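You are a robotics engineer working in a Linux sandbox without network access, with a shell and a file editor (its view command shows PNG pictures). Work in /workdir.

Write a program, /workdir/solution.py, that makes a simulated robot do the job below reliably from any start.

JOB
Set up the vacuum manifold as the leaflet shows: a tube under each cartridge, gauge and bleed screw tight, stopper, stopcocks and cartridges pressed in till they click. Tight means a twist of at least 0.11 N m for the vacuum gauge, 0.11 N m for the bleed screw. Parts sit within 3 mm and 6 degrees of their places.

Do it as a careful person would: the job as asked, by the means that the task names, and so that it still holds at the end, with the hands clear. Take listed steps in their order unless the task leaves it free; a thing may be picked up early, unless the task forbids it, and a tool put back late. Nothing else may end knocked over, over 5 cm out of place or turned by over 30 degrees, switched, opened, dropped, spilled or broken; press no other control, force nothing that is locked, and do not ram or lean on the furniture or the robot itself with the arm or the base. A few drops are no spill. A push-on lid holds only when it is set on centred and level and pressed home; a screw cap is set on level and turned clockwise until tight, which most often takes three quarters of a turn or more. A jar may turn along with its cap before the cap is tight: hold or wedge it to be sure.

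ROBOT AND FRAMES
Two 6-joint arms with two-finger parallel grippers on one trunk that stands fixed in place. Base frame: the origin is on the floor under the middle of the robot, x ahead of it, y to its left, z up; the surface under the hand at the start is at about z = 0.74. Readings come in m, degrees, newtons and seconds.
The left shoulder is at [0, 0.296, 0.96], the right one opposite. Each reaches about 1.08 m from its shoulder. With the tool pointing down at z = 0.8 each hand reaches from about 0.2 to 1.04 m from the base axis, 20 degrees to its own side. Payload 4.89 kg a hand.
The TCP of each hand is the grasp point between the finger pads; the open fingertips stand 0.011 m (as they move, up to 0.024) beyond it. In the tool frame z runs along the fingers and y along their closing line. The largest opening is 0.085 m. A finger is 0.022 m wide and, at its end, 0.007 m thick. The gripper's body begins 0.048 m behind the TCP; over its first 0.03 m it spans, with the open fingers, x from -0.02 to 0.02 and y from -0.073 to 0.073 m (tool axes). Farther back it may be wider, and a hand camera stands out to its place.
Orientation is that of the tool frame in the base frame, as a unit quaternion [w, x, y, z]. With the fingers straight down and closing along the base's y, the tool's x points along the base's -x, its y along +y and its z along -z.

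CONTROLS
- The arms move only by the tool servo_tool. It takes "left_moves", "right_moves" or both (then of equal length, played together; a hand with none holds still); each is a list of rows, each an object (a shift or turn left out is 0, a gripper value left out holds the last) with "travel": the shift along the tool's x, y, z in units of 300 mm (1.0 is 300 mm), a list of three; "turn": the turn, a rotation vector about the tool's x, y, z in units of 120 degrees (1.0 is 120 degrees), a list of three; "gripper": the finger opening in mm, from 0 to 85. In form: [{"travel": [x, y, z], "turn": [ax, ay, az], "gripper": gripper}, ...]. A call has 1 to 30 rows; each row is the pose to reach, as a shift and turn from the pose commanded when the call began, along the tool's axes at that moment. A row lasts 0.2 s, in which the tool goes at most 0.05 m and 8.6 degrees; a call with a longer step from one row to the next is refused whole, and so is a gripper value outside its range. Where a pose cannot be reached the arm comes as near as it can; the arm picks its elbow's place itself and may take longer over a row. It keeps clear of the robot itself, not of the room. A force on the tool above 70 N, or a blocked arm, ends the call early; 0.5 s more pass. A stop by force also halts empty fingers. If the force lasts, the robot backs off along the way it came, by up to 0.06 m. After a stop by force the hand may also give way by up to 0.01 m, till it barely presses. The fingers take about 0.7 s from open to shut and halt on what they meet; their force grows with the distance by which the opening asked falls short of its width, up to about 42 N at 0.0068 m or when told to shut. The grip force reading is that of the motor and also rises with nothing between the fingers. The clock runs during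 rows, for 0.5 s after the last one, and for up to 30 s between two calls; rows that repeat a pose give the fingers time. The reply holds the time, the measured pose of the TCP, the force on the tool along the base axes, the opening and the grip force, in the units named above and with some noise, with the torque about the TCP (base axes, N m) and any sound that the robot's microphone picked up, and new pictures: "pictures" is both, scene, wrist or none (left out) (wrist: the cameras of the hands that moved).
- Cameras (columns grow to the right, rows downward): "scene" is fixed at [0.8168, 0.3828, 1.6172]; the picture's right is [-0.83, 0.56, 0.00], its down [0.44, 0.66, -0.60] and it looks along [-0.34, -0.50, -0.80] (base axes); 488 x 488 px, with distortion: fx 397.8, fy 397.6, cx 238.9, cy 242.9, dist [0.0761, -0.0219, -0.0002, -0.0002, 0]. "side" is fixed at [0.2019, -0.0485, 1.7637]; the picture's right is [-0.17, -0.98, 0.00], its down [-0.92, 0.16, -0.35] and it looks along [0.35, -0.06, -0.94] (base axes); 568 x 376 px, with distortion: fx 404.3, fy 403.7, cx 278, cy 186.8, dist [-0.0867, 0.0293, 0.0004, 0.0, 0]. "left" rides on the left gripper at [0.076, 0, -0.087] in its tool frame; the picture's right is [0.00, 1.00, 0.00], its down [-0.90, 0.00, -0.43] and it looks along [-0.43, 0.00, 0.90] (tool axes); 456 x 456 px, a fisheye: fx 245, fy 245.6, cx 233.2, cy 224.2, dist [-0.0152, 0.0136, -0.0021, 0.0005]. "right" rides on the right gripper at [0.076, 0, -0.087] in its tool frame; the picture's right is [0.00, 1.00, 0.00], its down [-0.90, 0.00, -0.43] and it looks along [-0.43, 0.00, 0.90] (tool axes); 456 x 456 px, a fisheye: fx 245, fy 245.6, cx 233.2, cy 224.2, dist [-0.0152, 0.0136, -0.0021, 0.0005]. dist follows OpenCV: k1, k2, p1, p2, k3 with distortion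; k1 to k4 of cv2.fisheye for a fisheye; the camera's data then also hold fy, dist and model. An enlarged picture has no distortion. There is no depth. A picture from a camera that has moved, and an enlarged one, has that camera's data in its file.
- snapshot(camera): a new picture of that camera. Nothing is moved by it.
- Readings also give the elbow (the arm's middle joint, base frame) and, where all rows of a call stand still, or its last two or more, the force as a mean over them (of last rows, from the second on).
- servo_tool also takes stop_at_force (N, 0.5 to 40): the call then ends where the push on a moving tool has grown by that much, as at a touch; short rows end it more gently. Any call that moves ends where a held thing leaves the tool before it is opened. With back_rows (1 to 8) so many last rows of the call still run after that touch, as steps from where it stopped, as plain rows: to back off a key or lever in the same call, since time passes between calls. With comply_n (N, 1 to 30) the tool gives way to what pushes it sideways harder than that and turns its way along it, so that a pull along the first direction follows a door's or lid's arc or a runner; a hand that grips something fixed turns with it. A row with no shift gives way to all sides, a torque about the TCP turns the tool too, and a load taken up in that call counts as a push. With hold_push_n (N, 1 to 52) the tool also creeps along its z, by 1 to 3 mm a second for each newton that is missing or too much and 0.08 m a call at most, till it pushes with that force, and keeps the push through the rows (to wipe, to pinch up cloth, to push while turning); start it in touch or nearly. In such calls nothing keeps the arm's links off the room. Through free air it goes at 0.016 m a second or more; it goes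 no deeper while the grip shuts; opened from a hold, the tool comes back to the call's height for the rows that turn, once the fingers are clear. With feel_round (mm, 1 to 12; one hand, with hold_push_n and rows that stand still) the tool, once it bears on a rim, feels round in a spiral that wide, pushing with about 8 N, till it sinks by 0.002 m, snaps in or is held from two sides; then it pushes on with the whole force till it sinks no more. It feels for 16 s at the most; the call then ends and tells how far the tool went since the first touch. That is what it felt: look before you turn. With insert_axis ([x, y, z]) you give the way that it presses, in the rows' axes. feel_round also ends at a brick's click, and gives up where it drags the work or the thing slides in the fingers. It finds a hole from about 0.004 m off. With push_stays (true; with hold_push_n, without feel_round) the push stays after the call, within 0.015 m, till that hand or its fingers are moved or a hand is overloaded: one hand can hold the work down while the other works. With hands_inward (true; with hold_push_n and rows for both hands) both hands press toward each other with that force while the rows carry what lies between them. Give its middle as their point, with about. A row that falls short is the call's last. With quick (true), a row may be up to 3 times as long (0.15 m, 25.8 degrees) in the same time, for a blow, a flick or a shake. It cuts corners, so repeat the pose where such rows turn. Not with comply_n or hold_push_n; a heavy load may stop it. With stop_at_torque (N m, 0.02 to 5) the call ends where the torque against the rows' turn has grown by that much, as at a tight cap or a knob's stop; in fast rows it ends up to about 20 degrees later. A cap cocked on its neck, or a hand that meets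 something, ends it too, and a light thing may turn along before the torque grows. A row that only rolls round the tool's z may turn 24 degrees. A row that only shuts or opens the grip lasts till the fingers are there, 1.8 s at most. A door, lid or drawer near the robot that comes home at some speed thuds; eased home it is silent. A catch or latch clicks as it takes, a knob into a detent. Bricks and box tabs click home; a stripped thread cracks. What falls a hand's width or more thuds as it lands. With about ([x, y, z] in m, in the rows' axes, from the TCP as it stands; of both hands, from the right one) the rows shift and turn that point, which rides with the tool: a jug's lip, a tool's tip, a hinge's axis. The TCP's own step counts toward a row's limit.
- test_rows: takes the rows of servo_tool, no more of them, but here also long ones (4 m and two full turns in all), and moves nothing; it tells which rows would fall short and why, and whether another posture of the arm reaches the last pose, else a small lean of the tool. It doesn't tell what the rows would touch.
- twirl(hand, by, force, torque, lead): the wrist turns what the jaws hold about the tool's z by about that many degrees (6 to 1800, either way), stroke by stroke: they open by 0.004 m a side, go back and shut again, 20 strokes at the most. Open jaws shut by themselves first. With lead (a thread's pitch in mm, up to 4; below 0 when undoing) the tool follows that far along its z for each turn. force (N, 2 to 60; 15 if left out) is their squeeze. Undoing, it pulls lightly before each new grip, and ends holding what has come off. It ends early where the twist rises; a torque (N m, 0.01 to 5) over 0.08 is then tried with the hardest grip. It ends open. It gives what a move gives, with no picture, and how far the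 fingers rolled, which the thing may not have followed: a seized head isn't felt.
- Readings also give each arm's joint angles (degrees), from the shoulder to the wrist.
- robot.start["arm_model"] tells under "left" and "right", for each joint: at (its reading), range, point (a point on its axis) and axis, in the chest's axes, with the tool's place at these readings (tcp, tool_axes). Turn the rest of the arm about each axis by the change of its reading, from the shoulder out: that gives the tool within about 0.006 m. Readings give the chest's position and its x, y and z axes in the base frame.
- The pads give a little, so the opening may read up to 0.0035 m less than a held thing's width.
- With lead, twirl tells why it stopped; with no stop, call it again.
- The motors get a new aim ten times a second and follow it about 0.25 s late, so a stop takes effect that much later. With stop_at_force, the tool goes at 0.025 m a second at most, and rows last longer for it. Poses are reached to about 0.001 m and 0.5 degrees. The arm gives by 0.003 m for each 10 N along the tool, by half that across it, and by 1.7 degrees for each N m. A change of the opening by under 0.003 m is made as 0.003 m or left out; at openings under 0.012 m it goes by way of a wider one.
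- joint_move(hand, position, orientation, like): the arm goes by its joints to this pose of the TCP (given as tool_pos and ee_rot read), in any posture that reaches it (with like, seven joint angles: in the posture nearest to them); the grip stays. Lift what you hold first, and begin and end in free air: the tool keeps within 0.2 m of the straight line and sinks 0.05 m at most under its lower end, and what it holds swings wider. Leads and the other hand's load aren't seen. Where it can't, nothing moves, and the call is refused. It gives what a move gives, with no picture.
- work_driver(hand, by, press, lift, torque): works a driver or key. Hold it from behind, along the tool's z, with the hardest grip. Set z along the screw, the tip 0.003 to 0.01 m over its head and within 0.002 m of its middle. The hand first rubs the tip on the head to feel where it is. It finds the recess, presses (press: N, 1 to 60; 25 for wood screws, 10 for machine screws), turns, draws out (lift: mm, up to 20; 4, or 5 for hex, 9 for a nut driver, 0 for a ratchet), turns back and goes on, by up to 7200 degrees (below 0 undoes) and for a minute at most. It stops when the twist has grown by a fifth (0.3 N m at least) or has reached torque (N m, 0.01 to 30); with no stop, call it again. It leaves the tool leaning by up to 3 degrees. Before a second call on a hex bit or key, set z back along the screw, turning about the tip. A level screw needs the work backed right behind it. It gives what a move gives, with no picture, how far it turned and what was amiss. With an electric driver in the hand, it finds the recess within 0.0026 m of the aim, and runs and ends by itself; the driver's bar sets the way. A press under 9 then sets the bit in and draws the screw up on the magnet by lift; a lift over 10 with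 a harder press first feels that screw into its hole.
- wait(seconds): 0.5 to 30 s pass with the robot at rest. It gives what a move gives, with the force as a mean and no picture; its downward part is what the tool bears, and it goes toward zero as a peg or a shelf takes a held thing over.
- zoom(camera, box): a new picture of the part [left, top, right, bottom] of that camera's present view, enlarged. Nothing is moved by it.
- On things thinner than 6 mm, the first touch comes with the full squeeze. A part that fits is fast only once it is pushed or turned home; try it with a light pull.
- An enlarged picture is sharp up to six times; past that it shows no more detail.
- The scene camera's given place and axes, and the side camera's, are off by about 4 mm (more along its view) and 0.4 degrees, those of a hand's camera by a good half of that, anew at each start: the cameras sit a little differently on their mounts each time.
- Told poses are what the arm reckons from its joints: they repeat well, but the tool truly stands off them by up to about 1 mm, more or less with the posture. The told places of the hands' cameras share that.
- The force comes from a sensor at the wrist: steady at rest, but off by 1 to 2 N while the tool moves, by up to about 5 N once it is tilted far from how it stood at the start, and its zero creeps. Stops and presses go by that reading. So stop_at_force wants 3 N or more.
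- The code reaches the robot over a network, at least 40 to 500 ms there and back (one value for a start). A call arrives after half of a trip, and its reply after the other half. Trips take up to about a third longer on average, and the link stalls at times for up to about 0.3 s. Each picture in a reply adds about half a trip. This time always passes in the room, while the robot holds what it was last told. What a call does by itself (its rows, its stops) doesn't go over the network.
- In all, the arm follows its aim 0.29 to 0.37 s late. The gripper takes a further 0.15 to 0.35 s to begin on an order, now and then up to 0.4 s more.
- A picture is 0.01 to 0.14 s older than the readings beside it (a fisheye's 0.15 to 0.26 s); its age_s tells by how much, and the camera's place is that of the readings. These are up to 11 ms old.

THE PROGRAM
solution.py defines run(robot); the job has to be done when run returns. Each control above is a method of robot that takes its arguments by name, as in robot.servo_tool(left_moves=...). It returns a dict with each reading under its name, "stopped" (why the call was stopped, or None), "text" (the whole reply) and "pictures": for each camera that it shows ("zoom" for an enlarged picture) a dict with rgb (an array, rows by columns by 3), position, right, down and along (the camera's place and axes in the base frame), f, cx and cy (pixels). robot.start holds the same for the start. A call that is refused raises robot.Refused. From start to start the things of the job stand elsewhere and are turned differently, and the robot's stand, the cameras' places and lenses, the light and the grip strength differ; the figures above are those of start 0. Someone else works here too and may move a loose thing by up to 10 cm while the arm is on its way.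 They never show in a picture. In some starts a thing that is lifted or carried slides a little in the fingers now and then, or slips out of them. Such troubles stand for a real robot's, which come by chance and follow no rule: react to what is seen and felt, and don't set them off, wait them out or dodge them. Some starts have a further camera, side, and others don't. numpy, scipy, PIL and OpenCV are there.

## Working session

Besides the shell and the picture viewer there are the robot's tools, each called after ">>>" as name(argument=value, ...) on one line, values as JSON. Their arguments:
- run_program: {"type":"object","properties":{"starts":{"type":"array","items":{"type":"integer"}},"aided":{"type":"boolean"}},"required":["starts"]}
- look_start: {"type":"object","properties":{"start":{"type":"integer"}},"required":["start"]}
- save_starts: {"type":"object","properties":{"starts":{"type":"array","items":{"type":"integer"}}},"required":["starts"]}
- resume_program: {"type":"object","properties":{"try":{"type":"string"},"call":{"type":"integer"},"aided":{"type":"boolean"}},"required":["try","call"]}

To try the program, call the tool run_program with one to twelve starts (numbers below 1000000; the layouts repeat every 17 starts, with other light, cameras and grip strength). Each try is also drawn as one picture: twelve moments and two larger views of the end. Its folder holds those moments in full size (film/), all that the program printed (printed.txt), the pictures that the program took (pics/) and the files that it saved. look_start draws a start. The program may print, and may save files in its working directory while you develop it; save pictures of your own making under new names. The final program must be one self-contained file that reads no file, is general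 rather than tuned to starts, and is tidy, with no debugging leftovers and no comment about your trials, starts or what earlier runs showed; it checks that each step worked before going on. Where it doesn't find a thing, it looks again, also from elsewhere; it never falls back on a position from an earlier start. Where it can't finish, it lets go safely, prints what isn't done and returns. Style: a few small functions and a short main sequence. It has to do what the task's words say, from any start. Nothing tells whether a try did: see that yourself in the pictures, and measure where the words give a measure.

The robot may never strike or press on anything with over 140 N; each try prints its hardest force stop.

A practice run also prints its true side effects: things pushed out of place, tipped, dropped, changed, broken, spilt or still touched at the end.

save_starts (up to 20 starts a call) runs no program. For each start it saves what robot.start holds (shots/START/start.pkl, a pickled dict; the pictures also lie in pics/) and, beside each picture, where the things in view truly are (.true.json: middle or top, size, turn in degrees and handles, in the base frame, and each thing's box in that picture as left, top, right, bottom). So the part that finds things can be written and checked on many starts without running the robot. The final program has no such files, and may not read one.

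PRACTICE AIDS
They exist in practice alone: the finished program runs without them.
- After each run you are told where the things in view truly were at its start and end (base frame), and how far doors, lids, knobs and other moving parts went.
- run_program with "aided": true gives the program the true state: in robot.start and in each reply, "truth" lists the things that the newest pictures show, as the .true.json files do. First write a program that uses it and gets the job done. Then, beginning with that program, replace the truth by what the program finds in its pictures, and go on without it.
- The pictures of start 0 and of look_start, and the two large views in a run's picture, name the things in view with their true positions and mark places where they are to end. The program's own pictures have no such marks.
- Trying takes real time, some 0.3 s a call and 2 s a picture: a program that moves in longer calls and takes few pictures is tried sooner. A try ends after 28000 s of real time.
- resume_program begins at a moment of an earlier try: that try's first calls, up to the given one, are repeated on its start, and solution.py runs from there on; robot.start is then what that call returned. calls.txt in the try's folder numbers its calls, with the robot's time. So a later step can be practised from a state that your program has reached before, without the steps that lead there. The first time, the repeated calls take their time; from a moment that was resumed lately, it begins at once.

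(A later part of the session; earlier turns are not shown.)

>>> run_program(starts=[70,67,68,62,52,39,40,58,48,59,60,46])

```text
start 70: the program ran to its end; ended at 943 s after 419 calls; force stops 0; side effects: none; picture: runs/032_start70/film.png
truly, at the start (base frame, m): manifold tank middle [0.665, -0.1, 0.788], turned -90.0 degrees; collection rack middle [0.769, -0.056, 0.778], turned -93.0 degrees; manifold lid middle [0.463, 0.052, 0.755], turned -73.0 degrees; collection tube middle [0.6, 0.178, 0.781], turned -90.0 degrees; collection tube middle [0.638, 0.178, 0.781], turned -90.0 degrees; collection tube middle [0.676, 0.178, 0.781], turned -90.0 degrees; collection tube middle [0.714, 0.178, 0.781], turned -90.0 degrees; collection tube middle [0.752, 0.178, 0.781], turned -90.0 degrees; red stopcock middle [0.888, -0.168, 0.745], turned -30.0 degrees; red cartridge middle [0.709, -0.483, 0.749], turned -9.0 degrees; yellow stopcock middle [0.388, -0.192, 0.745], turned -58.0 degrees; yellow cartridge middle [0.487, -0.225, 0.749], turned -57.0 degrees; green stopcock middle [0.781, -0.479, 0.745], turned -21.0 degrees; green cartridge middle [0.919, -0.077, 0.749], turned 22.0 degrees; blue stopcock middle [0.628, -0.544, 0.745], turned 152.0 degrees; blue cartridge middle [0.521, -0.36, 0.749], turned -161.0 degrees
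truly, at the end (base frame, m): manifold tank middle [0.665, -0.1, 0.788], turned -90.0 degrees; collection rack middle [0.665, -0.091, 0.787], turned -90.0 degrees; manifold lid middle [0.463, 0.052, 0.755], turned -73.0 degrees; collection tube middle [0.656, 0.029, 0.791], turned -10.0 degrees; collection tube middle [0.638, 0.178, 0.781], turned -90.0 degrees; collection tube middle [0.676, 0.178, 0.781], turned -90.0 degrees; collection tube middle [0.714, 0.178, 0.781], turned -90.0 degrees; collection tube middle [0.752, 0.178, 0.781], turned -90.0 degrees; red stopcock middle [0.888, -0.168, 0.745], turned -30.0 degrees; red cartridge middle [0.709, -0.483, 0.749], turned -9.0 degrees; yellow stopcock middle [0.388, -0.192, 0.745], turned -58.0 degrees; yellow cartridge middle [0.553, 0.082, 0.776], turned 147.0 degrees; green stopcock middle [0.781, -0.479, 0.745], turned -21.0 degrees; green cartridge middle [0.919, -0.077, 0.749], turned 22.0 degrees; blue stopcock middle [0.628, -0.544, 0.745], turned 152.0 degrees; blue cartridge middle [0.521, -0.36, 0.749], turned -161.0 degrees
Stopped: the tube 1 could not be put in
Not done: tube 1, tube 2, tube 3, tube 4, tube 5, lid, gauge, bleed screw, stopper, red stopcock, yellow stopcock, green stopcock, blue stopcock, purple stopcock, red cartridge, yellow cartridge, green cartridge, blue cartridge, purple cartridge

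start 67: the program ran to its end; ended at 1680 s after 605 calls; force stops 0; side effects: none; picture: runs/032_start67/film.png
truly, at the start (base frame, m): manifold tank middle [0.615, -0.05, 0.788], turned -90.0 degrees; collection rack middle [0.726, -0.019, 0.778], turned -87.0 degrees; manifold lid middle [0.411, -0.061, 0.755], turned 74.0 degrees; collection tube middle [0.589, 0.2, 0.781], turned -100.0 degrees; collection tube middle [0.626, 0.193, 0.781], turned -100.0 degrees; collection tube middle [0.664, 0.187, 0.781], turned -100.0 degrees; collection tube middle [0.701, 0.18, 0.781], turned -100.0 degrees; collection tube middle [0.739, 0.174, 0.781], turned -100.0 degrees; red stopcock middle [0.743, -0.201, 0.745], turned 163.0 degrees; red cartridge middle [0.609, -0.444, 0.749], turned 53.0 degrees; yellow stopcock middle [0.695, -0.197, 0.745], turned -149.0 degrees; yellow cartridge middle [0.446, -0.422, 0.749], turned -98.0 degrees; green stopcock middle [0.711, -0.257, 0.762], turned -90.0 degrees; green cartridge middle [0.461, -0.32, 0.749], turned -153.0 degrees; blue stopcock middle [0.522, -0.146, 0.745], turned 93.0 degrees; blue cartridge middle [0.755, -0.248, 0.749], turned 80.0 degrees
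truly, at the end (base frame, m): manifold tank middle [0.615, -0.05, 0.788], turned -90.0 degrees; collection rack middle [0.616, -0.04, 0.787], turned -90.0 degrees; manifold lid middle [0.615, -0.04, 0.846], turned -90.0 degrees; collection tube middle [0.616, -0.082, 0.791], turned -105.0 degrees; collection tube middle [0.616, -0.054, 0.791], turned -90.0 degrees; collection tube middle [0.616, -0.026, 0.791], turned -90.0 degrees; collection tube middle [0.616, 0.002, 0.791], turned -90.0 degrees; collection tube middle [0.616, 0.03, 0.791], turned -15.0 degrees; red stopcock middle [0.611, 0.03, 0.87], turned -90.0 degrees; red cartridge middle [0.615, 0.03, 0.915], turned 179.0 degrees; yellow stopcock middle [0.612, 0.002, 0.87], turned -91.0 degrees; yellow cartridge middle [0.615, 0.002, 0.915], turned -103.0 degrees; green stopcock middle [0.612, -0.026, 0.87], turned -91.0 degrees; green cartridge middle [0.615, -0.026, 0.915], turned -90.0 degrees; blue stopcock middle [0.612, -0.054, 0.87], turned -88.0 degrees; blue cartridge middle [0.615, -0.054, 0.915], turned -34.0 degrees
Not done: nothing

start 68: the program ran to its end; ended at 1547 s after 646 calls; force stops 1, the hardest at 70 N; side effects: none; picture: runs/032_start68/film.png
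truly, at the start (base frame, m): manifold tank middle [0.616, -0.025, 0.788], turned -92.0 degrees; collection rack middle [0.723, -0.024, 0.778], turned -91.0 degrees; manifold lid middle [0.498, -0.024, 0.755], turned -87.0 degrees; collection tube middle [0.484, 0.203, 0.781], turned -93.0 degrees; collection tube middle [0.522, 0.201, 0.781], turned -93.0 degrees; collection tube middle [0.56, 0.198, 0.781], turned -93.0 degrees; collection tube middle [0.598, 0.196, 0.781], turned -93.0 degrees; collection tube middle [0.636, 0.194, 0.781], turned -93.0 degrees; red stopcock middle [0.752, -0.328, 0.745], turned -109.0 degrees; red cartridge middle [0.448, -0.382, 0.749], turned -104.0 degrees; yellow stopcock middle [0.408, -0.158, 0.745], turned 19.0 degrees; yellow cartridge middle [0.814, -0.105, 0.749], turned -107.0 degrees; green stopcock middle [0.742, -0.437, 0.745], turned 43.0 degrees; green cartridge middle [0.532, -0.228, 0.749], turned -171.0 degrees; blue stopcock middle [0.576, -0.449, 0.745], turned 83.0 degrees; blue cartridge middle [0.727, -0.219, 0.749], turned 52.0 degrees
truly, at the end (base frame, m): manifold tank middle [0.616, -0.025, 0.788], turned -92.0 degrees; collection rack middle [0.618, -0.016, 0.787], turned -92.0 degrees; manifold lid middle [0.616, -0.014, 0.846], turned -92.0 degrees; collection tube middle [0.616, -0.058, 0.791], turned -92.0 degrees; collection tube middle [0.618, -0.03, 0.791], turned -121.0 degrees; collection tube middle [0.618, -0.002, 0.791], turned -120.0 degrees; collection tube middle [0.619, 0.026, 0.791], turned -63.0 degrees; collection tube middle [0.619, 0.054, 0.791], turned -1.0 degrees; red stopcock middle [0.614, 0.056, 0.87], turned -96.0 degrees; red cartridge middle [0.618, 0.056,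 0.915], turned -107.0 degrees; yellow stopcock middle [0.614, 0.028, 0.87], turned -91.0 degrees; yellow cartridge middle [0.617, 0.028, 0.915], turned -168.0 degrees; green stopcock middle [0.613, 0.0, 0.87], turned -92.0 degrees; green cartridge middle [0.616, 0.0, 0.915], turned 179.0 degrees; blue stopcock middle [0.612, -0.028, 0.87], turned -92.0 degrees; blue cartridge middle [0.616, -0.028, 0.915], turned 128.0 degrees
Not done: nothing

start 62: the program ran to its end; ended at 1631 s after 615 calls; force stops 0; side effects: none; picture: runs/032_start62/film.png
truly, at the start (base frame, m): manifold tank middle [0.671, -0.093, 0.788], turned -91.0 degrees; collection rack middle [0.813, -0.053, 0.778], turned -89.0 degrees; manifold lid middle [0.544, -0.07, 0.755], turned -90.0 degrees; collection tube middle [0.607, 0.16, 0.781], turned -72.0 degrees; collection tube middle [0.643, 0.171, 0.781], turned -72.0 degrees; collection tube middle [0.679, 0.183, 0.781], turned -72.0 degrees; collection tube middle [0.715, 0.195, 0.781], turned -72.0 degrees; collection tube middle [0.751, 0.206, 0.781], turned -72.0 degrees; red stopcock middle [0.79, -0.49, 0.745], turned -13.0 degrees; red cartridge middle [0.589, -0.497, 0.749], turned 137.0 degrees; yellow stopcock middle [0.754, -0.448, 0.745], turned -42.0 degrees; yellow cartridge middle [0.503, -0.273, 0.749], turned 79.0 degrees; green stopcock middle [0.547, -0.357, 0.745], turned 28.0 degrees; green cartridge middle [0.725, -0.506, 0.749], turned 133.0 degrees; blue stopcock middle [0.797, -0.418, 0.745], turned -165.0 degrees; blue cartridge middle [0.398, -0.295, 0.749], turned -57.0 degrees
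truly, at the end (base frame, m): manifold tank middle [0.671, -0.093, 0.788], turned -91.0 degrees; collection rack middle [0.672, -0.084, 0.787], turned -91.0 degrees; manifold lid middle [0.672, -0.083, 0.846], turned -91.0 degrees; collection tube middle [0.674, -0.014, 0.791], turned 14.0 degrees; collection tube middle [0.674, -0.042, 0.791], turned -62.0 degrees; collection tube middle [0.673, -0.07, 0.791], turned -63.0 degrees; collection tube middle [0.672, -0.099, 0.791], turned -62.0 degrees; collection tube middle [0.671, -0.126, 0.791], turned -75.0 degrees; red stopcock middle [0.67, -0.013, 0.87], turned -91.0 degrees; red cartridge middle [0.674, -0.013, 0.915], turned 163.0 degrees; yellow stopcock middle [0.67, -0.041, 0.87], turned -92.0 degrees; yellow cartridge middle [0.673, -0.041, 0.915], turned -107.0 degrees; green stopcock middle [0.669, -0.069, 0.87], turned -92.0 degrees; green cartridge middle [0.672, -0.069, 0.915], turned 164.0 degrees; blue stopcock middle [0.668, -0.097, 0.87], turned -90.0 degrees; blue cartridge middle [0.672, -0.097, 0.915], turned -106.0 degrees
Not done: nothing

start 52: the program ran to its end; ended at 1577 s after 621 calls; force stops 0; side effects: none; picture: runs/032_start52/film.png
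truly, at the start (base frame, m): manifold tank middle [0.632, -0.031, 0.788], turned -90.0 degrees; collection rack middle [0.73, -0.03, 0.778], turned -90.0 degrees; manifold lid middle [0.4, 0.157, 0.755], turned 88.0 degrees; collection tube middle [0.596, 0.187, 0.781], turned -82.0 degrees; collection tube middle [0.634, 0.192, 0.781], turned -82.0 degrees; collection tube middle [0.671, 0.198, 0.781], turned -82.0 degrees; collection tube middle [0.709, 0.203, 0.781], turned -82.0 degrees; collection tube middle [0.746, 0.209, 0.781], turned -82.0 degrees; red stopcock middle [0.596, -0.412, 0.745], turned 96.0 degrees; red cartridge middle [0.509, -0.285, 0.754], turned -160.0 degrees; yellow stopcock middle [0.528, -0.053, 0.745], turned -143.0 degrees; yellow cartridge middle [0.471, -0.374, 0.749], turned 126.0 degrees; green stopcock middle [0.832, -0.059, 0.745], turned -81.0 degrees; green cartridge middle [0.753, -0.222, 0.749], turned -38.0 degrees; blue stopcock middle [0.651, -0.404, 0.745], turned -142.0 degrees; blue cartridge middle [0.434, -0.098, 0.749], turned 38.0 degrees
truly, at the end (base frame, m): manifold tank middle [0.632, -0.032, 0.788], turned -90.0 degrees; collection rack middle [0.633, -0.022, 0.787], turned -90.0 degrees; manifold lid middle [0.633, -0.022, 0.846], turned -90.0 degrees; collection tube middle [0.634, 0.048, 0.791], turned 17.0 degrees; collection tube middle [0.634, 0.02, 0.791], turned -61.0 degrees; collection tube middle [0.633, -0.008, 0.791], turned -61.0 degrees; collection tube middle [0.634, -0.036, 0.791], turned -62.0 degrees; collection tube middle [0.634, -0.064, 0.791], turned -73.0 degrees; red stopcock middle [0.629, 0.048, 0.87], turned -90.0 degrees; red cartridge middle [0.633, 0.048, 0.915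], turned -105.0 degrees; yellow stopcock middle [0.629, 0.02, 0.87], turned -88.0 degrees; yellow cartridge middle [0.633, 0.02, 0.915], turned 166.0 degrees; green stopcock middle [0.629, -0.008, 0.87], turned -91.0 degrees; green cartridge middle [0.633, -0.008, 0.915], turned 174.0 degrees; blue stopcock middle [0.629, -0.036, 0.87], turned -89.0 degrees; blue cartridge middle [0.633, -0.036, 0.915], turned -103.0 degrees
Not done: nothing

start 39: the program ran to its end; ended at 1508 s after 631 calls; force stops 0; side effects: none; picture: runs/032_start39/film.png
truly, at the start (base frame, m): manifold tank middle [0.611, -0.04, 0.788], turned -91.0 degrees; collection rack middle [0.819, -0.006, 0.778], turned 42.0 degrees; manifold lid middle [0.423, 0.082, 0.755], turned -82.0 degrees; collection tube middle [0.661, 0.168, 0.781], turned -66.0 degrees; collection tube middle [0.696, 0.184, 0.781], turned -66.0 degrees; collection tube middle [0.731, 0.199, 0.781], turned -66.0 degrees; collection tube middle [0.765, 0.215, 0.781], turned -66.0 degrees; collection tube middle [0.8, 0.23, 0.781], turned -66.0 degrees; red stopcock middle [0.432, -0.158, 0.745], turned -142.0 degrees; red cartridge middle [0.46, -0.233, 0.749], turned 117.0 degrees; yellow stopcock middle [0.699, -0.43, 0.745], turned 32.0 degrees; yellow cartridge middle [0.558, -0.453, 0.749], turned 16.0 degrees; green stopcock middle [0.333, -0.244, 0.745], turned 114.0 degrees; green cartridge middle [0.501, -0.345, 0.749], turned -92.0 degrees; blue stopcock middle [0.476, -0.149, 0.745], turned 163.0 degrees; blue cartridge middle [0.464, -0.413, 0.749], turned -177.0 degrees
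truly, at the end (base frame, m): manifold tank middle [0.611, -0.04, 0.788], turned -91.0 degrees; collection rack middle [0.612, -0.03, 0.787], turned 89.0 degrees; manifold lid middle [0.611, -0.029, 0.846], turned -91.0 degrees; collection tube middle [0.611, -0.072, 0.791], turned -63.0 degrees; collection tube middle [0.612, -0.045, 0.791], turned -62.0 degrees; collection tube middle [0.613, -0.016, 0.791], turned -63.0 degrees; collection tube middle [0.613, 0.011, 0.791], turned -63.0 degrees; collection tube middle [0.614, 0.04, 0.791], turned 27.0 degrees; red stopcock middle [0.609, 0.041, 0.87], turned -91.0 degrees; red cartridge middle [0.612, 0.041, 0.915], turned 164.0 degrees; yellow stopcock middle [0.608, 0.013, 0.87], turned -92.0 degrees; yellow cartridge middle [0.612, 0.013, 0.915], turned -31.0 degrees; green stopcock middle [0.608, -0.015, 0.87], turned -91.0 degrees; green cartridge middle [0.611, -0.015, 0.915], turned -105.0 degrees; blue stopcock middle [0.607, -0.043, 0.87], turned -90.0 degrees; blue cartridge middle [0.611, -0.043, 0.915], turned 164.0 degrees
Not done: nothing

start 40: the program ran to its end; ended at 1667 s after 679 calls; force stops 0; side effects: none; picture: runs/032_start40/film.png
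truly, at the start (base frame, m): manifold tank middle [0.665, -0.05, 0.788], turned -90.0 degrees; collection rack middle [0.78, -0.03, 0.778], turned -90.0 degrees; manifold lid middle [0.463, 0.008, 0.755], turned 95.0 degrees; collection tube middle [0.673, 0.167, 0.781], turned -94.0 degrees; collection tube middle [0.711, 0.164, 0.781], turned -94.0 degrees; collection tube middle [0.749, 0.161, 0.781], turned -94.0 degrees; collection tube middle [0.787, 0.158, 0.781], turned -94.0 degrees; collection tube middle [0.825, 0.156, 0.781], turned -94.0 degrees; red stopcock middle [0.912, 0.016, 0.745], turned -110.0 degrees; red cartridge middle [0.551, -0.369, 0.749], turned -28.0 degrees; yellow stopcock middle [0.652, -0.464, 0.745], turned 178.0 degrees; yellow cartridge middle [0.765, -0.39, 0.749], turned -96.0 degrees; green stopcock middle [0.794, -0.343, 0.745], turned 170.0 degrees; green cartridge middle [0.565, 0.018, 0.749], turned 121.0 degrees; blue stopcock middle [0.709, -0.443, 0.745], turned 45.0 degrees; blue cartridge middle [0.762, -0.191, 0.749], turned 31.0 degrees
truly, at the end (base frame, m): manifold tank middle [0.665, -0.05, 0.788], turned -90.0 degrees; collection rack middle [0.665, -0.041, 0.787], turned -90.0 degrees; manifold lid middle [0.665, -0.039, 0.846], turned -90.0 degrees; collection tube middle [0.665, -0.083, 0.791], turned -90.0 degrees; collection tube middle [0.665, -0.055, 0.791], turned -90.0 degrees; collection tube middle [0.665, -0.027, 0.791], turned -90.0 degrees; collection tube middle [0.664, 0.001, 0.791], turned -90.0 degrees; collection tube middle [0.665, 0.029, 0.791], turned -31.0 degrees; red stopcock middle [0.661, 0.031, 0.87], turned -89.0 degrees; red cartridge middle [0.665, 0.031, 0.915], turned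 -4.0 degrees; yellow stopcock middle [0.661, 0.003, 0.87], turned -91.0 degrees; yellow cartridge middle [0.665, 0.003, 0.915], turned -165.0 degrees; green stopcock middle [0.661, -0.025, 0.87], turned -91.0 degrees; green cartridge middle [0.665, -0.025, 0.915], turned 164.0 degrees; blue stopcock middle [0.661, -0.053, 0.87], turned -90.0 degrees; blue cartridge middle [0.665, -0.053, 0.915], turned 164.0 degrees
Not done: nothing

start 58: the program ran to its end; ended at 1969 s after 710 calls; force stops 0; side effects: none; picture: runs/032_start58/film.png
truly, at the start (base frame, m): manifold tank middle [0.713, -0.031, 0.788], turned -88.0 degrees; collection rack middle [0.83, -0.03, 0.778], turned -90.0 degrees; manifold lid middle [0.558, -0.034, 0.755], turned -82.0 degrees; collection tube middle [0.612, 0.203, 0.781], turned -75.0 degrees; collection tube middle [0.649, 0.213, 0.781], turned -75.0 degrees; collection tube middle [0.685, 0.223, 0.781], turned -75.0 degrees; collection tube middle [0.722, 0.233, 0.781], turned -75.0 degrees; collection tube middle [0.759, 0.243, 0.781], turned -75.0 degrees; red stopcock middle [0.632, -0.223, 0.745], turned 129.0 degrees; red cartridge middle [0.627, -0.446, 0.749], turned 174.0 degrees; yellow stopcock middle [0.598, -0.23, 0.745], turned -83.0 degrees; yellow cartridge middle [0.769, -0.417, 0.749], turned -3.0 degrees; green stopcock middle [0.948, -0.046, 0.745], turned 20.0 degrees; green cartridge middle [0.701, -0.389, 0.749], turned 172.0 degrees; blue stopcock middle [0.828, -0.45, 0.745], turned 155.0 degrees; blue cartridge middle [0.535, -0.256, 0.749], turned -59.0 degrees
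truly, at the end (base frame, m): manifold tank middle [0.713, -0.031, 0.788], turned -88.0 degrees; collection rack middle [0.713, -0.022, 0.787], turned 92.0 degrees; manifold lid middle [0.713, -0.02, 0.846], turned -88.0 degrees; collection tube middle [0.712, 0.048, 0.791], turned 17.0 degrees; collection tube middle [0.712, 0.02, 0.791], turned -59.0 degrees; collection tube middle [0.713, -0.008, 0.791], turned -59.0 degrees; collection tube middle [0.714, -0.036, 0.791], turned -116.0 degrees; collection tube middle [0.715, -0.064, 0.791], turned -71.0 degrees; red stopcock middle [0.707, 0.05, 0.87], turned -88.0 degrees; red cartridge middle [0.711, 0.05, 0.915], turned -138.0 degrees; yellow stopcock middle [0.708, 0.022, 0.87], turned -87.0 degrees; yellow cartridge middle [0.712, 0.022, 0.915], turned 17.0 degrees; green stopcock middle [0.709, -0.006, 0.87], turned -88.0 degrees; green cartridge middle [0.713, -0.006, 0.915], turned -93.0 degrees; blue stopcock middle [0.71, -0.034, 0.87], turned -88.0 degrees; blue cartridge middle [0.713, -0.034, 0.915], turned -104.0 degrees
Not done: nothing

start 48: the program ran to its end; ended at 1883 s after 735 calls; force stops 0; side effects: none; picture: runs/032_start48/film.png
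truly, at the start (base frame, m): manifold tank middle [0.726, -0.031, 0.788], turned -89.0 degrees; collection rack middle [0.827, 0.004, 0.778], turned -89.0 degrees; manifold lid middle [0.521, 0.037, 0.755], turned -66.0 degrees; collection tube middle [0.686, 0.247, 0.781], turned -103.0 degrees; collection tube middle [0.723, 0.238, 0.781], turned -103.0 degrees; collection tube middle [0.76, 0.229, 0.781], turned -103.0 degrees; collection tube middle [0.797, 0.22, 0.781], turned -103.0 degrees; collection tube middle [0.834, 0.212, 0.781], turned -103.0 degrees; red stopcock middle [0.494, -0.298, 0.745], turned 30.0 degrees; red cartridge middle [0.624, -0.174, 0.749], turned -121.0 degrees; yellow stopcock middle [0.668, -0.229, 0.745], turned -90.0 degrees; yellow cartridge middle [0.915, -0.012, 0.749], turned 107.0 degrees; green stopcock middle [0.691, -0.43, 0.745], turned 88.0 degrees; green cartridge middle [0.932, -0.116, 0.749], turned -102.0 degrees; blue stopcock middle [0.593, -0.177, 0.745], turned -9.0 degrees; blue cartridge middle [0.54, -0.374, 0.749], turned 81.0 degrees
truly, at the end (base frame, m): manifold tank middle [0.726, -0.031, 0.788], turned -89.0 degrees; collection rack middle [0.726, -0.022, 0.787], turned 91.0 degrees; manifold lid middle [0.726, -0.021, 0.846], turned -89.0 degrees; collection tube middle [0.727, -0.064, 0.791], turned -106.0 degrees; collection tube middle [0.726, -0.036, 0.791], turned -89.0 degrees; collection tube middle [0.725, -0.008, 0.791], turned -89.0 degrees; collection tube middle [0.726, 0.02, 0.791], turned -89.0 degrees; collection tube middle [0.725, 0.048, 0.791], turned -16.0 degrees; red stopcock middle [0.721, 0.048, 0.87], turned -87.0 degrees; red cartridge middle [0.725, 0.049, 0.915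], turned 174.0 degrees; yellow stopcock middle [0.722, 0.02, 0.87], turned -86.0 degrees; yellow cartridge middle [0.725, 0.021, 0.915], turned 165.0 degrees; green stopcock middle [0.722, -0.008, 0.87], turned -88.0 degrees; green cartridge middle [0.726, -0.007, 0.915], turned -176.0 degrees; blue stopcock middle [0.723, -0.036, 0.87], turned -89.0 degrees; blue cartridge middle [0.726, -0.035, 0.915], turned 151.0 degrees
Not done: nothing

start 59: the program ran to its end; ended at 1744 s after 677 calls; force stops 0; side effects: none; picture: runs/032_start59/film.png
truly, at the start (base frame, m): manifold tank middle [0.715, -0.05, 0.788], turned -90.0 degrees; collection rack middle [0.822, -0.013, 0.778], turned -90.0 degrees; manifold lid middle [0.49, 0.026, 0.755], turned -16.0 degrees; collection tube middle [0.659, 0.182, 0.781], turned -85.0 degrees; collection tube middle [0.697, 0.185, 0.781], turned -85.0 degrees; collection tube middle [0.734, 0.188, 0.781], turned -85.0 degrees; collection tube middle [0.772, 0.192, 0.781], turned -85.0 degrees; collection tube middle [0.81, 0.195, 0.781], turned -85.0 degrees; red stopcock middle [0.924, 0.008, 0.745], turned 177.0 degrees; red cartridge middle [0.698, -0.457, 0.749], turned 129.0 degrees; yellow stopcock middle [0.438, -0.312, 0.745], turned 146.0 degrees; yellow cartridge middle [0.846, -0.345, 0.749], turned -89.0 degrees; green stopcock middle [0.609, -0.431, 0.745], turned 34.0 degrees; green cartridge middle [0.942, -0.103, 0.749], turned -20.0 degrees; blue stopcock middle [0.613, -0.297, 0.745], turned -124.0 degrees; blue cartridge middle [0.552, -0.305, 0.749], turned -59.0 degrees
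truly, at the end (base frame, m): manifold tank middle [0.715, -0.05, 0.788], turned -90.0 degrees; collection rack middle [0.715, -0.041, 0.787], turned 90.0 degrees; manifold lid middle [0.715, -0.04, 0.846], turned -90.0 degrees; collection tube middle [0.715, 0.029, 0.791], turned 0.0 degrees; collection tube middle [0.715, 0.001, 0.791], turned -91.0 degrees; collection tube middle [0.715, -0.027, 0.791], turned -90.0 degrees; collection tube middle [0.714, -0.055, 0.791], turned -90.0 degrees; collection tube middle [0.715, -0.083, 0.791], turned -90.0 degrees; red stopcock middle [0.712, 0.03, 0.87], turned -88.0 degrees; red cartridge middle [0.715, 0.03, 0.915], turned -117.0 degrees; yellow stopcock middle [0.712, 0.002, 0.87], turned -89.0 degrees; yellow cartridge middle [0.715, 0.002, 0.915], turned -79.0 degrees; green stopcock middle [0.712, -0.026, 0.87], turned -89.0 degrees; green cartridge middle [0.715, -0.026, 0.915], turned 74.0 degrees; blue stopcock middle [0.712, -0.054, 0.87], turned -89.0 degrees; blue cartridge middle [0.715, -0.054, 0.915], turned -89.0 degrees
Not done: nothing

start 60: the program ran to its end; ended at 1618 s after 630 calls; force stops 0; side effects: none; picture: runs/032_start60/film.png
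truly, at the start (base frame, m): manifold tank middle [0.609, -0.047, 0.788], turned -91.0 degrees; collection rack middle [0.721, 0.026, 0.778], turned -88.0 degrees; manifold lid middle [0.406, -0.026, 0.755], turned -61.0 degrees; collection tube middle [0.478, 0.252, 0.781], turned -110.0 degrees; collection tube middle [0.514, 0.24, 0.781], turned -110.0 degrees; collection tube middle [0.55, 0.227, 0.781], turned -110.0 degrees; collection tube middle [0.585, 0.214, 0.781], turned -110.0 degrees; collection tube middle [0.621, 0.201, 0.781], turned -110.0 degrees; red stopcock middle [0.678, -0.489, 0.745], turned 115.0 degrees; red cartridge middle [0.674, -0.405, 0.754], turned -73.0 degrees; yellow stopcock middle [0.463, -0.27, 0.745], turned 137.0 degrees; yellow cartridge middle [0.394, -0.301, 0.749], turned -59.0 degrees; green stopcock middle [0.818, 0.045, 0.745], turned -159.0 degrees; green cartridge middle [0.496, -0.339, 0.749], turned -107.0 degrees; blue stopcock middle [0.586, -0.443, 0.745], turned 169.0 degrees; blue cartridge middle [0.751, -0.352, 0.749], turned -98.0 degrees
truly, at the end (base frame, m): manifold tank middle [0.607, 0.001, 0.788], turned -91.0 degrees; collection rack middle [0.607, 0.011, 0.787], turned -92.0 degrees; manifold lid middle [0.608, 0.012, 0.846], turned -91.0 degrees; collection tube middle [0.609, 0.08, 0.791], turned -17.0 degrees; collection tube middle [0.609, 0.052, 0.791], turned -136.0 degrees; collection tube middle [0.607, 0.025, 0.791], turned -136.0 degrees; collection tube middle [0.607, -0.003, 0.791], turned -136.0 degrees; collection tube middle [0.606, -0.032, 0.791], turned -107.0 degrees; red stopcock middle [0.605, 0.082, 0.87], turned -90.0 degrees; red cartridge middle [0.609, 0.082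, 0.915], turned 165.0 degrees; yellow stopcock middle [0.605, 0.054, 0.87], turned -90.0 degrees; yellow cartridge middle [0.608, 0.054, 0.915], turned -105.0 degrees; green stopcock middle [0.604, 0.026, 0.87], turned -91.0 degrees; green cartridge middle [0.608, 0.026, 0.915], turned 108.0 degrees; blue stopcock middle [0.604, -0.002, 0.87], turned -91.0 degrees; blue cartridge middle [0.607, -0.002, 0.915], turned 152.0 degrees
Not done: nothing

start 46: the program ran to its end; ended at 1700 s after 652 calls; force stops 0; side effects: none; picture: runs/032_start46/film.png
truly, at the start (base frame, m): manifold tank middle [0.705, -0.055, 0.788], turned -88.0 degrees; collection rack middle [0.83, -0.03, 0.778], turned -90.0 degrees; manifold lid middle [0.595, -0.025, 0.755], turned -89.0 degrees; collection tube middle [0.694, 0.231, 0.781], turned -91.0 degrees; collection tube middle [0.731, 0.23, 0.781], turned -91.0 degrees; collection tube middle [0.769, 0.229, 0.781], turned -91.0 degrees; collection tube middle [0.807, 0.229, 0.781], turned -91.0 degrees; collection tube middle [0.845, 0.228, 0.781], turned -91.0 degrees; red stopcock middle [0.802, -0.473, 0.745], turned 104.0 degrees; red cartridge middle [0.776, -0.411, 0.749], turned -146.0 degrees; yellow stopcock middle [0.572, -0.288, 0.745], turned 7.0 degrees; yellow cartridge middle [0.52, -0.243, 0.749], turned -97.0 degrees; green stopcock middle [0.498, -0.363, 0.745], turned 58.0 degrees; green cartridge middle [0.957, -0.061, 0.749], turned -171.0 degrees; blue stopcock middle [0.499, 0.008, 0.745], turned 48.0 degrees; blue cartridge middle [0.814, -0.19, 0.749], turned 103.0 degrees
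truly, at the end (base frame, m): manifold tank middle [0.705, -0.055, 0.788], turned -88.0 degrees; collection rack middle [0.706, -0.046, 0.787], turned 92.0 degrees; manifold lid middle [0.705, -0.045, 0.846], turned -88.0 degrees; collection tube middle [0.704, 0.024, 0.791], turned 2.0 degrees; collection tube middle [0.705, -0.004, 0.791], turned -72.0 degrees; collection tube middle [0.706, -0.032, 0.791], turned -117.0 degrees; collection tube middle [0.706, -0.06, 0.791], turned -118.0 degrees; collection tube middle [0.707, -0.088, 0.791], turned -89.0 degrees; red stopcock middle [0.7, 0.024, 0.87], turned -87.0 degrees; red cartridge middle [0.703, 0.025, 0.915], turned 85.0 degrees; yellow stopcock middle [0.701, -0.003, 0.87], turned -88.0 degrees; yellow cartridge middle [0.704, -0.003, 0.915], turned -101.0 degrees; green stopcock middle [0.702, -0.031, 0.87], turned -88.0 degrees; green cartridge middle [0.705, -0.031, 0.915], turned 166.0 degrees; blue stopcock middle [0.702, -0.059, 0.87], turned -88.0 degrees; blue cartridge middle [0.706, -0.059, 0.915], turned 27.0 degrees
Not done: nothing
```

```bash
cd /workdir && ./tr 032
```

```text
S39 (L5): 
S40 (L6): gauge: ~ gone@186 | purple stopcock: ~ caught on its way in@477 x3
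S46 (L12): rack: ~ caught on its way in@79
S48 (L14): gauge: ~ slipped@194 | bleed screw: fingers did not close on ~@240 | yellow stopcock: ~ caught on its way in@383 x3 | purple cartridge: ~ slipped@697
S52 (L1): bleed screw: ~ gone@225
S58 (L7): yellow stopcock: ~ does not sit right@382 | red cartridge: fingers did not close on ~@540
S59 (L8): gauge: fingers did not close on ~@191 | bleed screw: ~ gone@241 | blue stopcock: fingers did not close on ~@421
S60 (L9): rack: tank gone@49 | green stopcock: ~ gone@359
S62 (L11): 
S67 (L16): 
S68 (L0): 
S70 (L2): rack: ~ caught on its way in@73 x3 | tube 1: ~ slipped@173, ~ gone@177, fingers did not close on ~@206 x3, ~ gone@253 x3, ~ caught on its way in@345 x4
```

View /workdir/runs/032_start70/film.png

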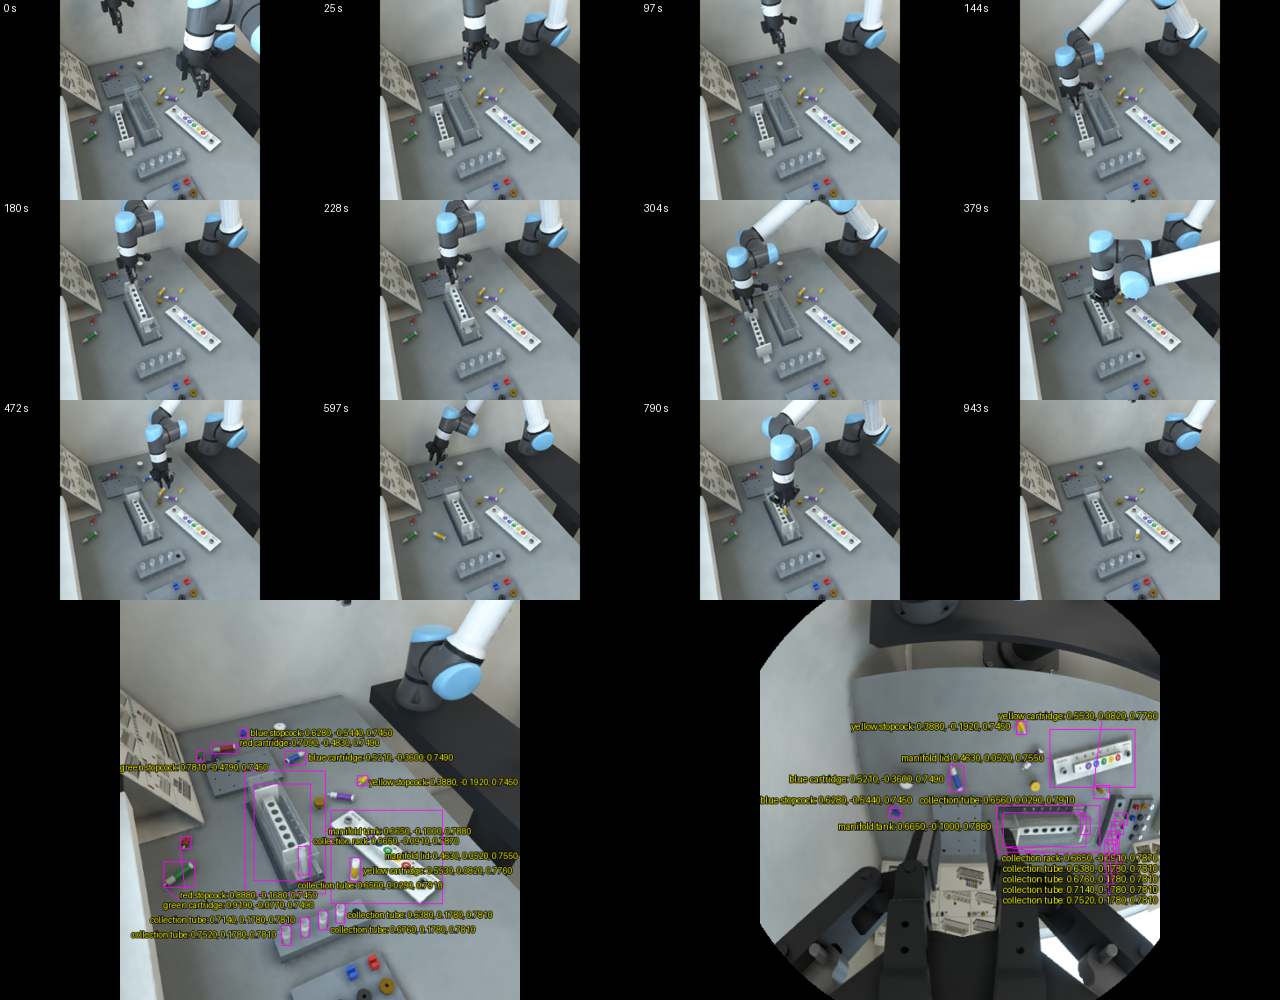

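```bash
cd /workdir && N=1 ./lg 032_start70 "===== rack" 110 170
```

```text
## ===== rack call 36 t 123.40
## plan rack right seat w 6 less 0 room 40.90 (763.1 -157.1 817.2 176.9 180.0)
## measure rack 0.78 3 (768.5 -57.7 740.0 86.8 0.0) was (768.6 -56.3 740.0 86.9 0.0)
## plan rack right seat w 6 less 0 room 40.73 (762.9 -158.6 817.2 176.8 180.0)
## carrier tank 0.60 (664.2 -92.2 740.8 -89.9 0.0) d[-0.6 0.1 0.8 | -0.0 0.0 0.2] rivals 0.30 0.32
## held rack 0.80 0.80 d[0.5 -0.1 0.3 | 0.2 0.5 0.1] gap 6.00
## touch rack 14.81
## touch rack 16.11
## touch rack 14.31
## touch rack 15.11
## touch rack 15.51
## touch rack 16.01
## touch rack 14.71
## touch rack 16.61
## touch rack 15.11
## TROUBLE the rack caught on its way in
## carrier tank 0.59 (664.0 -92.3 741.1 -89.8 0.0) d[0.0 -0.2 0.3 | -0.0 0.0 0.0] rivals 0.28 0.35
## held rack 0.15 0.15 d[-0.1 -1.2 9.1 | -9.0 1.8 3.4] gap 6.70
## touch rack 16.49
## touch rack 17.49
## touch rack 16.09
## touch rack 16.59
## touch rack 16.39
## touch rack 16.89
## touch rack 16.09
## touch rack 16.99
## touch rack 16.19
## TROUBLE the rack caught on its way in
## carrier tank 0.57 (664.1 -92.2 741.5 -89.8 0.0) d[-0.1 0.1 0.4 | -0.0 0.0 0.0] rivals 0.30 0.35
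## held rack 0.14 0.14 d[-0.1 -0.8 -1.0 | -0.1 0.3 -0.2] gap 6.70
## touch rack 15.31
## touch rack 16.61
## touch rack 15.31
## touch rack 16.11
## touch rack 15.81
## touch rack 16.51
## touch rack 15.31
## touch rack 16.51
## touch rack 15.31
## TROUBLE the rack caught on its way in
## plan rack right seat w 6 less 0 room 61.72 (793.7 -135.8 817.2 -179.8 180.0)
## measure rack 0.79 3 (794.3 -35.0 740.0 90.2 0.0) was (793.4 -34.8 740.0 90.2 0.0)
## plan rack right seat w 6 less 0 room 61.68 (794.7 -136.0 817.2 -179.8 180.0)
## carrier tank 0.61 (664.1 -92.5 741.8 -90.0 0.0) d[0.3 0.1 0.3 | -0.0 0.0 -0.1] rivals 0.27 0.36
## held rack 0.78 0.78 d[0.4 0.2 0.7 | 0.1 0.4 -0.1] gap 6.00
## touch rack -4.76
## touch rack -0.90
## seated rack 0.74 d[-0.6 0.1 -0.9 | 0.0 0.5 -0.1]
## ===== tube 1 call 161 t 353.40
## plan tube 1 left seat w 16 less 0 room 22.31 (599.5 177.4 823.2 180.0 180.0)
## measure tube 1 0.65 1 (600.3 177.4 744.3 -0.0 0.5) was (599.5 177.4 744.0 -0.0 0.0)
## plan tube 1 left seat w 16 less 0 room 21.93 (599.7 177.6 823.5 180.0 179.5)
## TROUBLE the tube 1 slipped from the fingers
## plan tube 1 left seat w 16 less 0 room 4.96 (664.0 -23.2 833.6 -93.6 179.9)
## measure tube 1 0.19 1 (664.8 -22.4 753.9 86.5 0.7) was (664.1 -23.2 754.4 86.4 0.1)
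## TROUBLE the tube 1 is not where it was
## plan tube 1 right seat w 16 less 0 room 28.07 (497.0 -146.7 815.6 178.3 156.0)
## measure tube 1 0.41 4 (489.6 -176.1 740.2 119.9 25.5) was (482.1 -175.2 743.2 60.2 24.0)
## plan tube 1 right seat w 16 less 0 room 25.38 (472.7 -146.4 811.6 -177.7 154.5)
## measure tube 1 0.40 4 (494.6 -176.6 740.4 149.6 42.6) was (489.6 -176.1 740.2 119.9 25.5)
## plan tube 1 right seat w 16 less 0 room 10.12 (449.2 -148.2 798.7 -172.5 137.4)
## measure tube 1 0.33 43 (555.8 -181.0 749.2 86.1 90.1) was (494.6 -176.6 740.4 149.6 42.6)
## plan tube 1 right pass w 16 less 0 room 7.24 (539.8 -191.3 766.4 -147.6 179.9)
## measure tube 1 0.33 43 (553.5 -177.8 750.1 89.7 90.1) was (555.8 -181.0 749.2 86.1 90.1)
## plan tube 1 right pass w 16 less 0 room 7.04 (538.2 -189.0 767.2 -144.0 179.9)
## TROUBLE the fingers did not close on the tube 1
## plan tube 1 right pass w 16 less 0 room 6.20 (535.8 -190.7 769.3 -144.0 164.9)
## measure tube 1 0.34 43 (553.5 -177.9 750.2 89.5 90.1) was (553.5 -177.8 750.1 89.7 90.1)
## plan tube 1 right pass w 16 less 0 room 6.24 (535.8 -190.8 769.4 -144.1 164.9)
## TROUBLE the fingers did not close on the tube 1
## plan tube 1 right pass w 16 less 0 room 2.55 (522.9 -205.5 770.9 -144.1 168.0)
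## measure tube 1 0.32 43 (553.9 -176.8 747.8 90.2 90.1) was (553.5 -177.9 750.2 89.5 90.1)
## plan tube 1 right pass w 16 less 0 room 6.79 (541.3 -191.7 768.6 -143.4 168.0)
## measure tube 1 0.32 43 (553.7 -177.4 748.8 90.2 90.1) was (553.9 -176.8 747.8 90.2 90.1)
## plan tube 1 right pass w 16 less 0 room 7.43 (541.0 -192.3 769.5 -143.4 168.0)
## TROUBLE the fingers did not close on the tube 1
## plan tube 1 right pass w 16 less 0 room 4.69 (535.8 -185.2 769.5 -143.4 168.0)
## measure tube 1 0.33 43 (553.7 -178.0 749.9 89.5 90.1) was (553.7 -177.4 748.8 90.2 90.1)
## plan tube 1 right pass w 16 less 0 room 2.59 (517.9 -198.4 770.6 -144.2 168.0)
## plan yellow cartridge right pass w 15.50 less 0 room 12.11 (474.5 -235.9 764.5 -143.6 176.8)
## plan yellow cartridge right pass w 15.50 less 0 room 12.11 (474.5 -235.9 764.5 -143.6 176.8)
## measure yellow cartridge 0.60 4 (458.0 -247.9 747.3 36.1 87.7) was (458.4 -247.8 746.1 37.7 86.8)
## plan yellow cartridge right pass w 15.50 less 0 room 16.23 (471.1 -238.2 765.2 -143.6 177.7)
## plan tube 1 right pass w 16 less 0 room 4.33 (540.7 -187.4 767.1 35.8 179.9)
## measure tube 1 0.25 43 (533.2 -137.7 740.1 -0.0 0.1) was (553.7 -178.0 749.9 89.5 90.1)
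## TROUBLE the tube 1 is not where it was
## plan tube 1 right seat w 16 less 0 room 27.24 (699.2 -478.6 812.9 31.4 153.5)
## measure tube 1 0.25 43 (732.6 -484.8 748.2 171.1 26.5) was (734.0 -484.0 742.0 179.2 26.5)
## TROUBLE the tube 1 is not where it was
## plan tube 1 right seat w 16 less 0 room 38.51 (803.7 -47.8 819.1 -30.0 178.9)
## measure tube 1 0.27 1 (804.8 -48.0 739.5 -0.0 2.8) was (805.1 -48.2 740.0 0.0 1.1)
## TROUBLE the tube 1 is not where it was
## plan tube 1 left seat w 16 less 0 room 27.30 (804.6 -17.9 813.2 178.8 159.1)
## measure tube 1 0.40 43 (777.4 -13.1 748.9 104.4 90.2) was (801.6 -46.1 739.2 89.5 20.9)
## plan tube 1 left pass w 16 less 0 room 3.38 (786.9 -26.1 766.1 126.3 179.8)
## measure tube 1 0.43 4 (777.5 -13.1 748.6 104.7 90.2) was (777.4 -13.1 748.9 104.4 90.2)
## plan tube 1 left pass w 16 less 0 room 3.62 (787.1 -26.0 765.8 126.6 179.8)
## offered tube 1 0.30 0.33 d[-0.1 1.1 -18.8 | 2.2 0.1 -0.1] gap 15.20
## carrier rack 0.83 (666.4 -92.7 750.1 -90.0 0.0) d[-0.4 2.4 0.2 | 0.0 0.0 0.1] rivals 0.77 0.73
## held tube 1 0.38 0.42 d[-0.0 0.1 -0.1 | -4.5 -0.0 0.0] gap 15.20
## touch tube 1 31.96
## touch tube 1 32.36
## touch tube 1 31.96
## touch tube 1 32.36
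## touch tube 1 32.46
## touch tube 1 32.46
## touch tube 1 32.46
## touch tube 1 32.36
## touch tube 1 32.46
## TROUBLE the tube 1 caught on its way in
```

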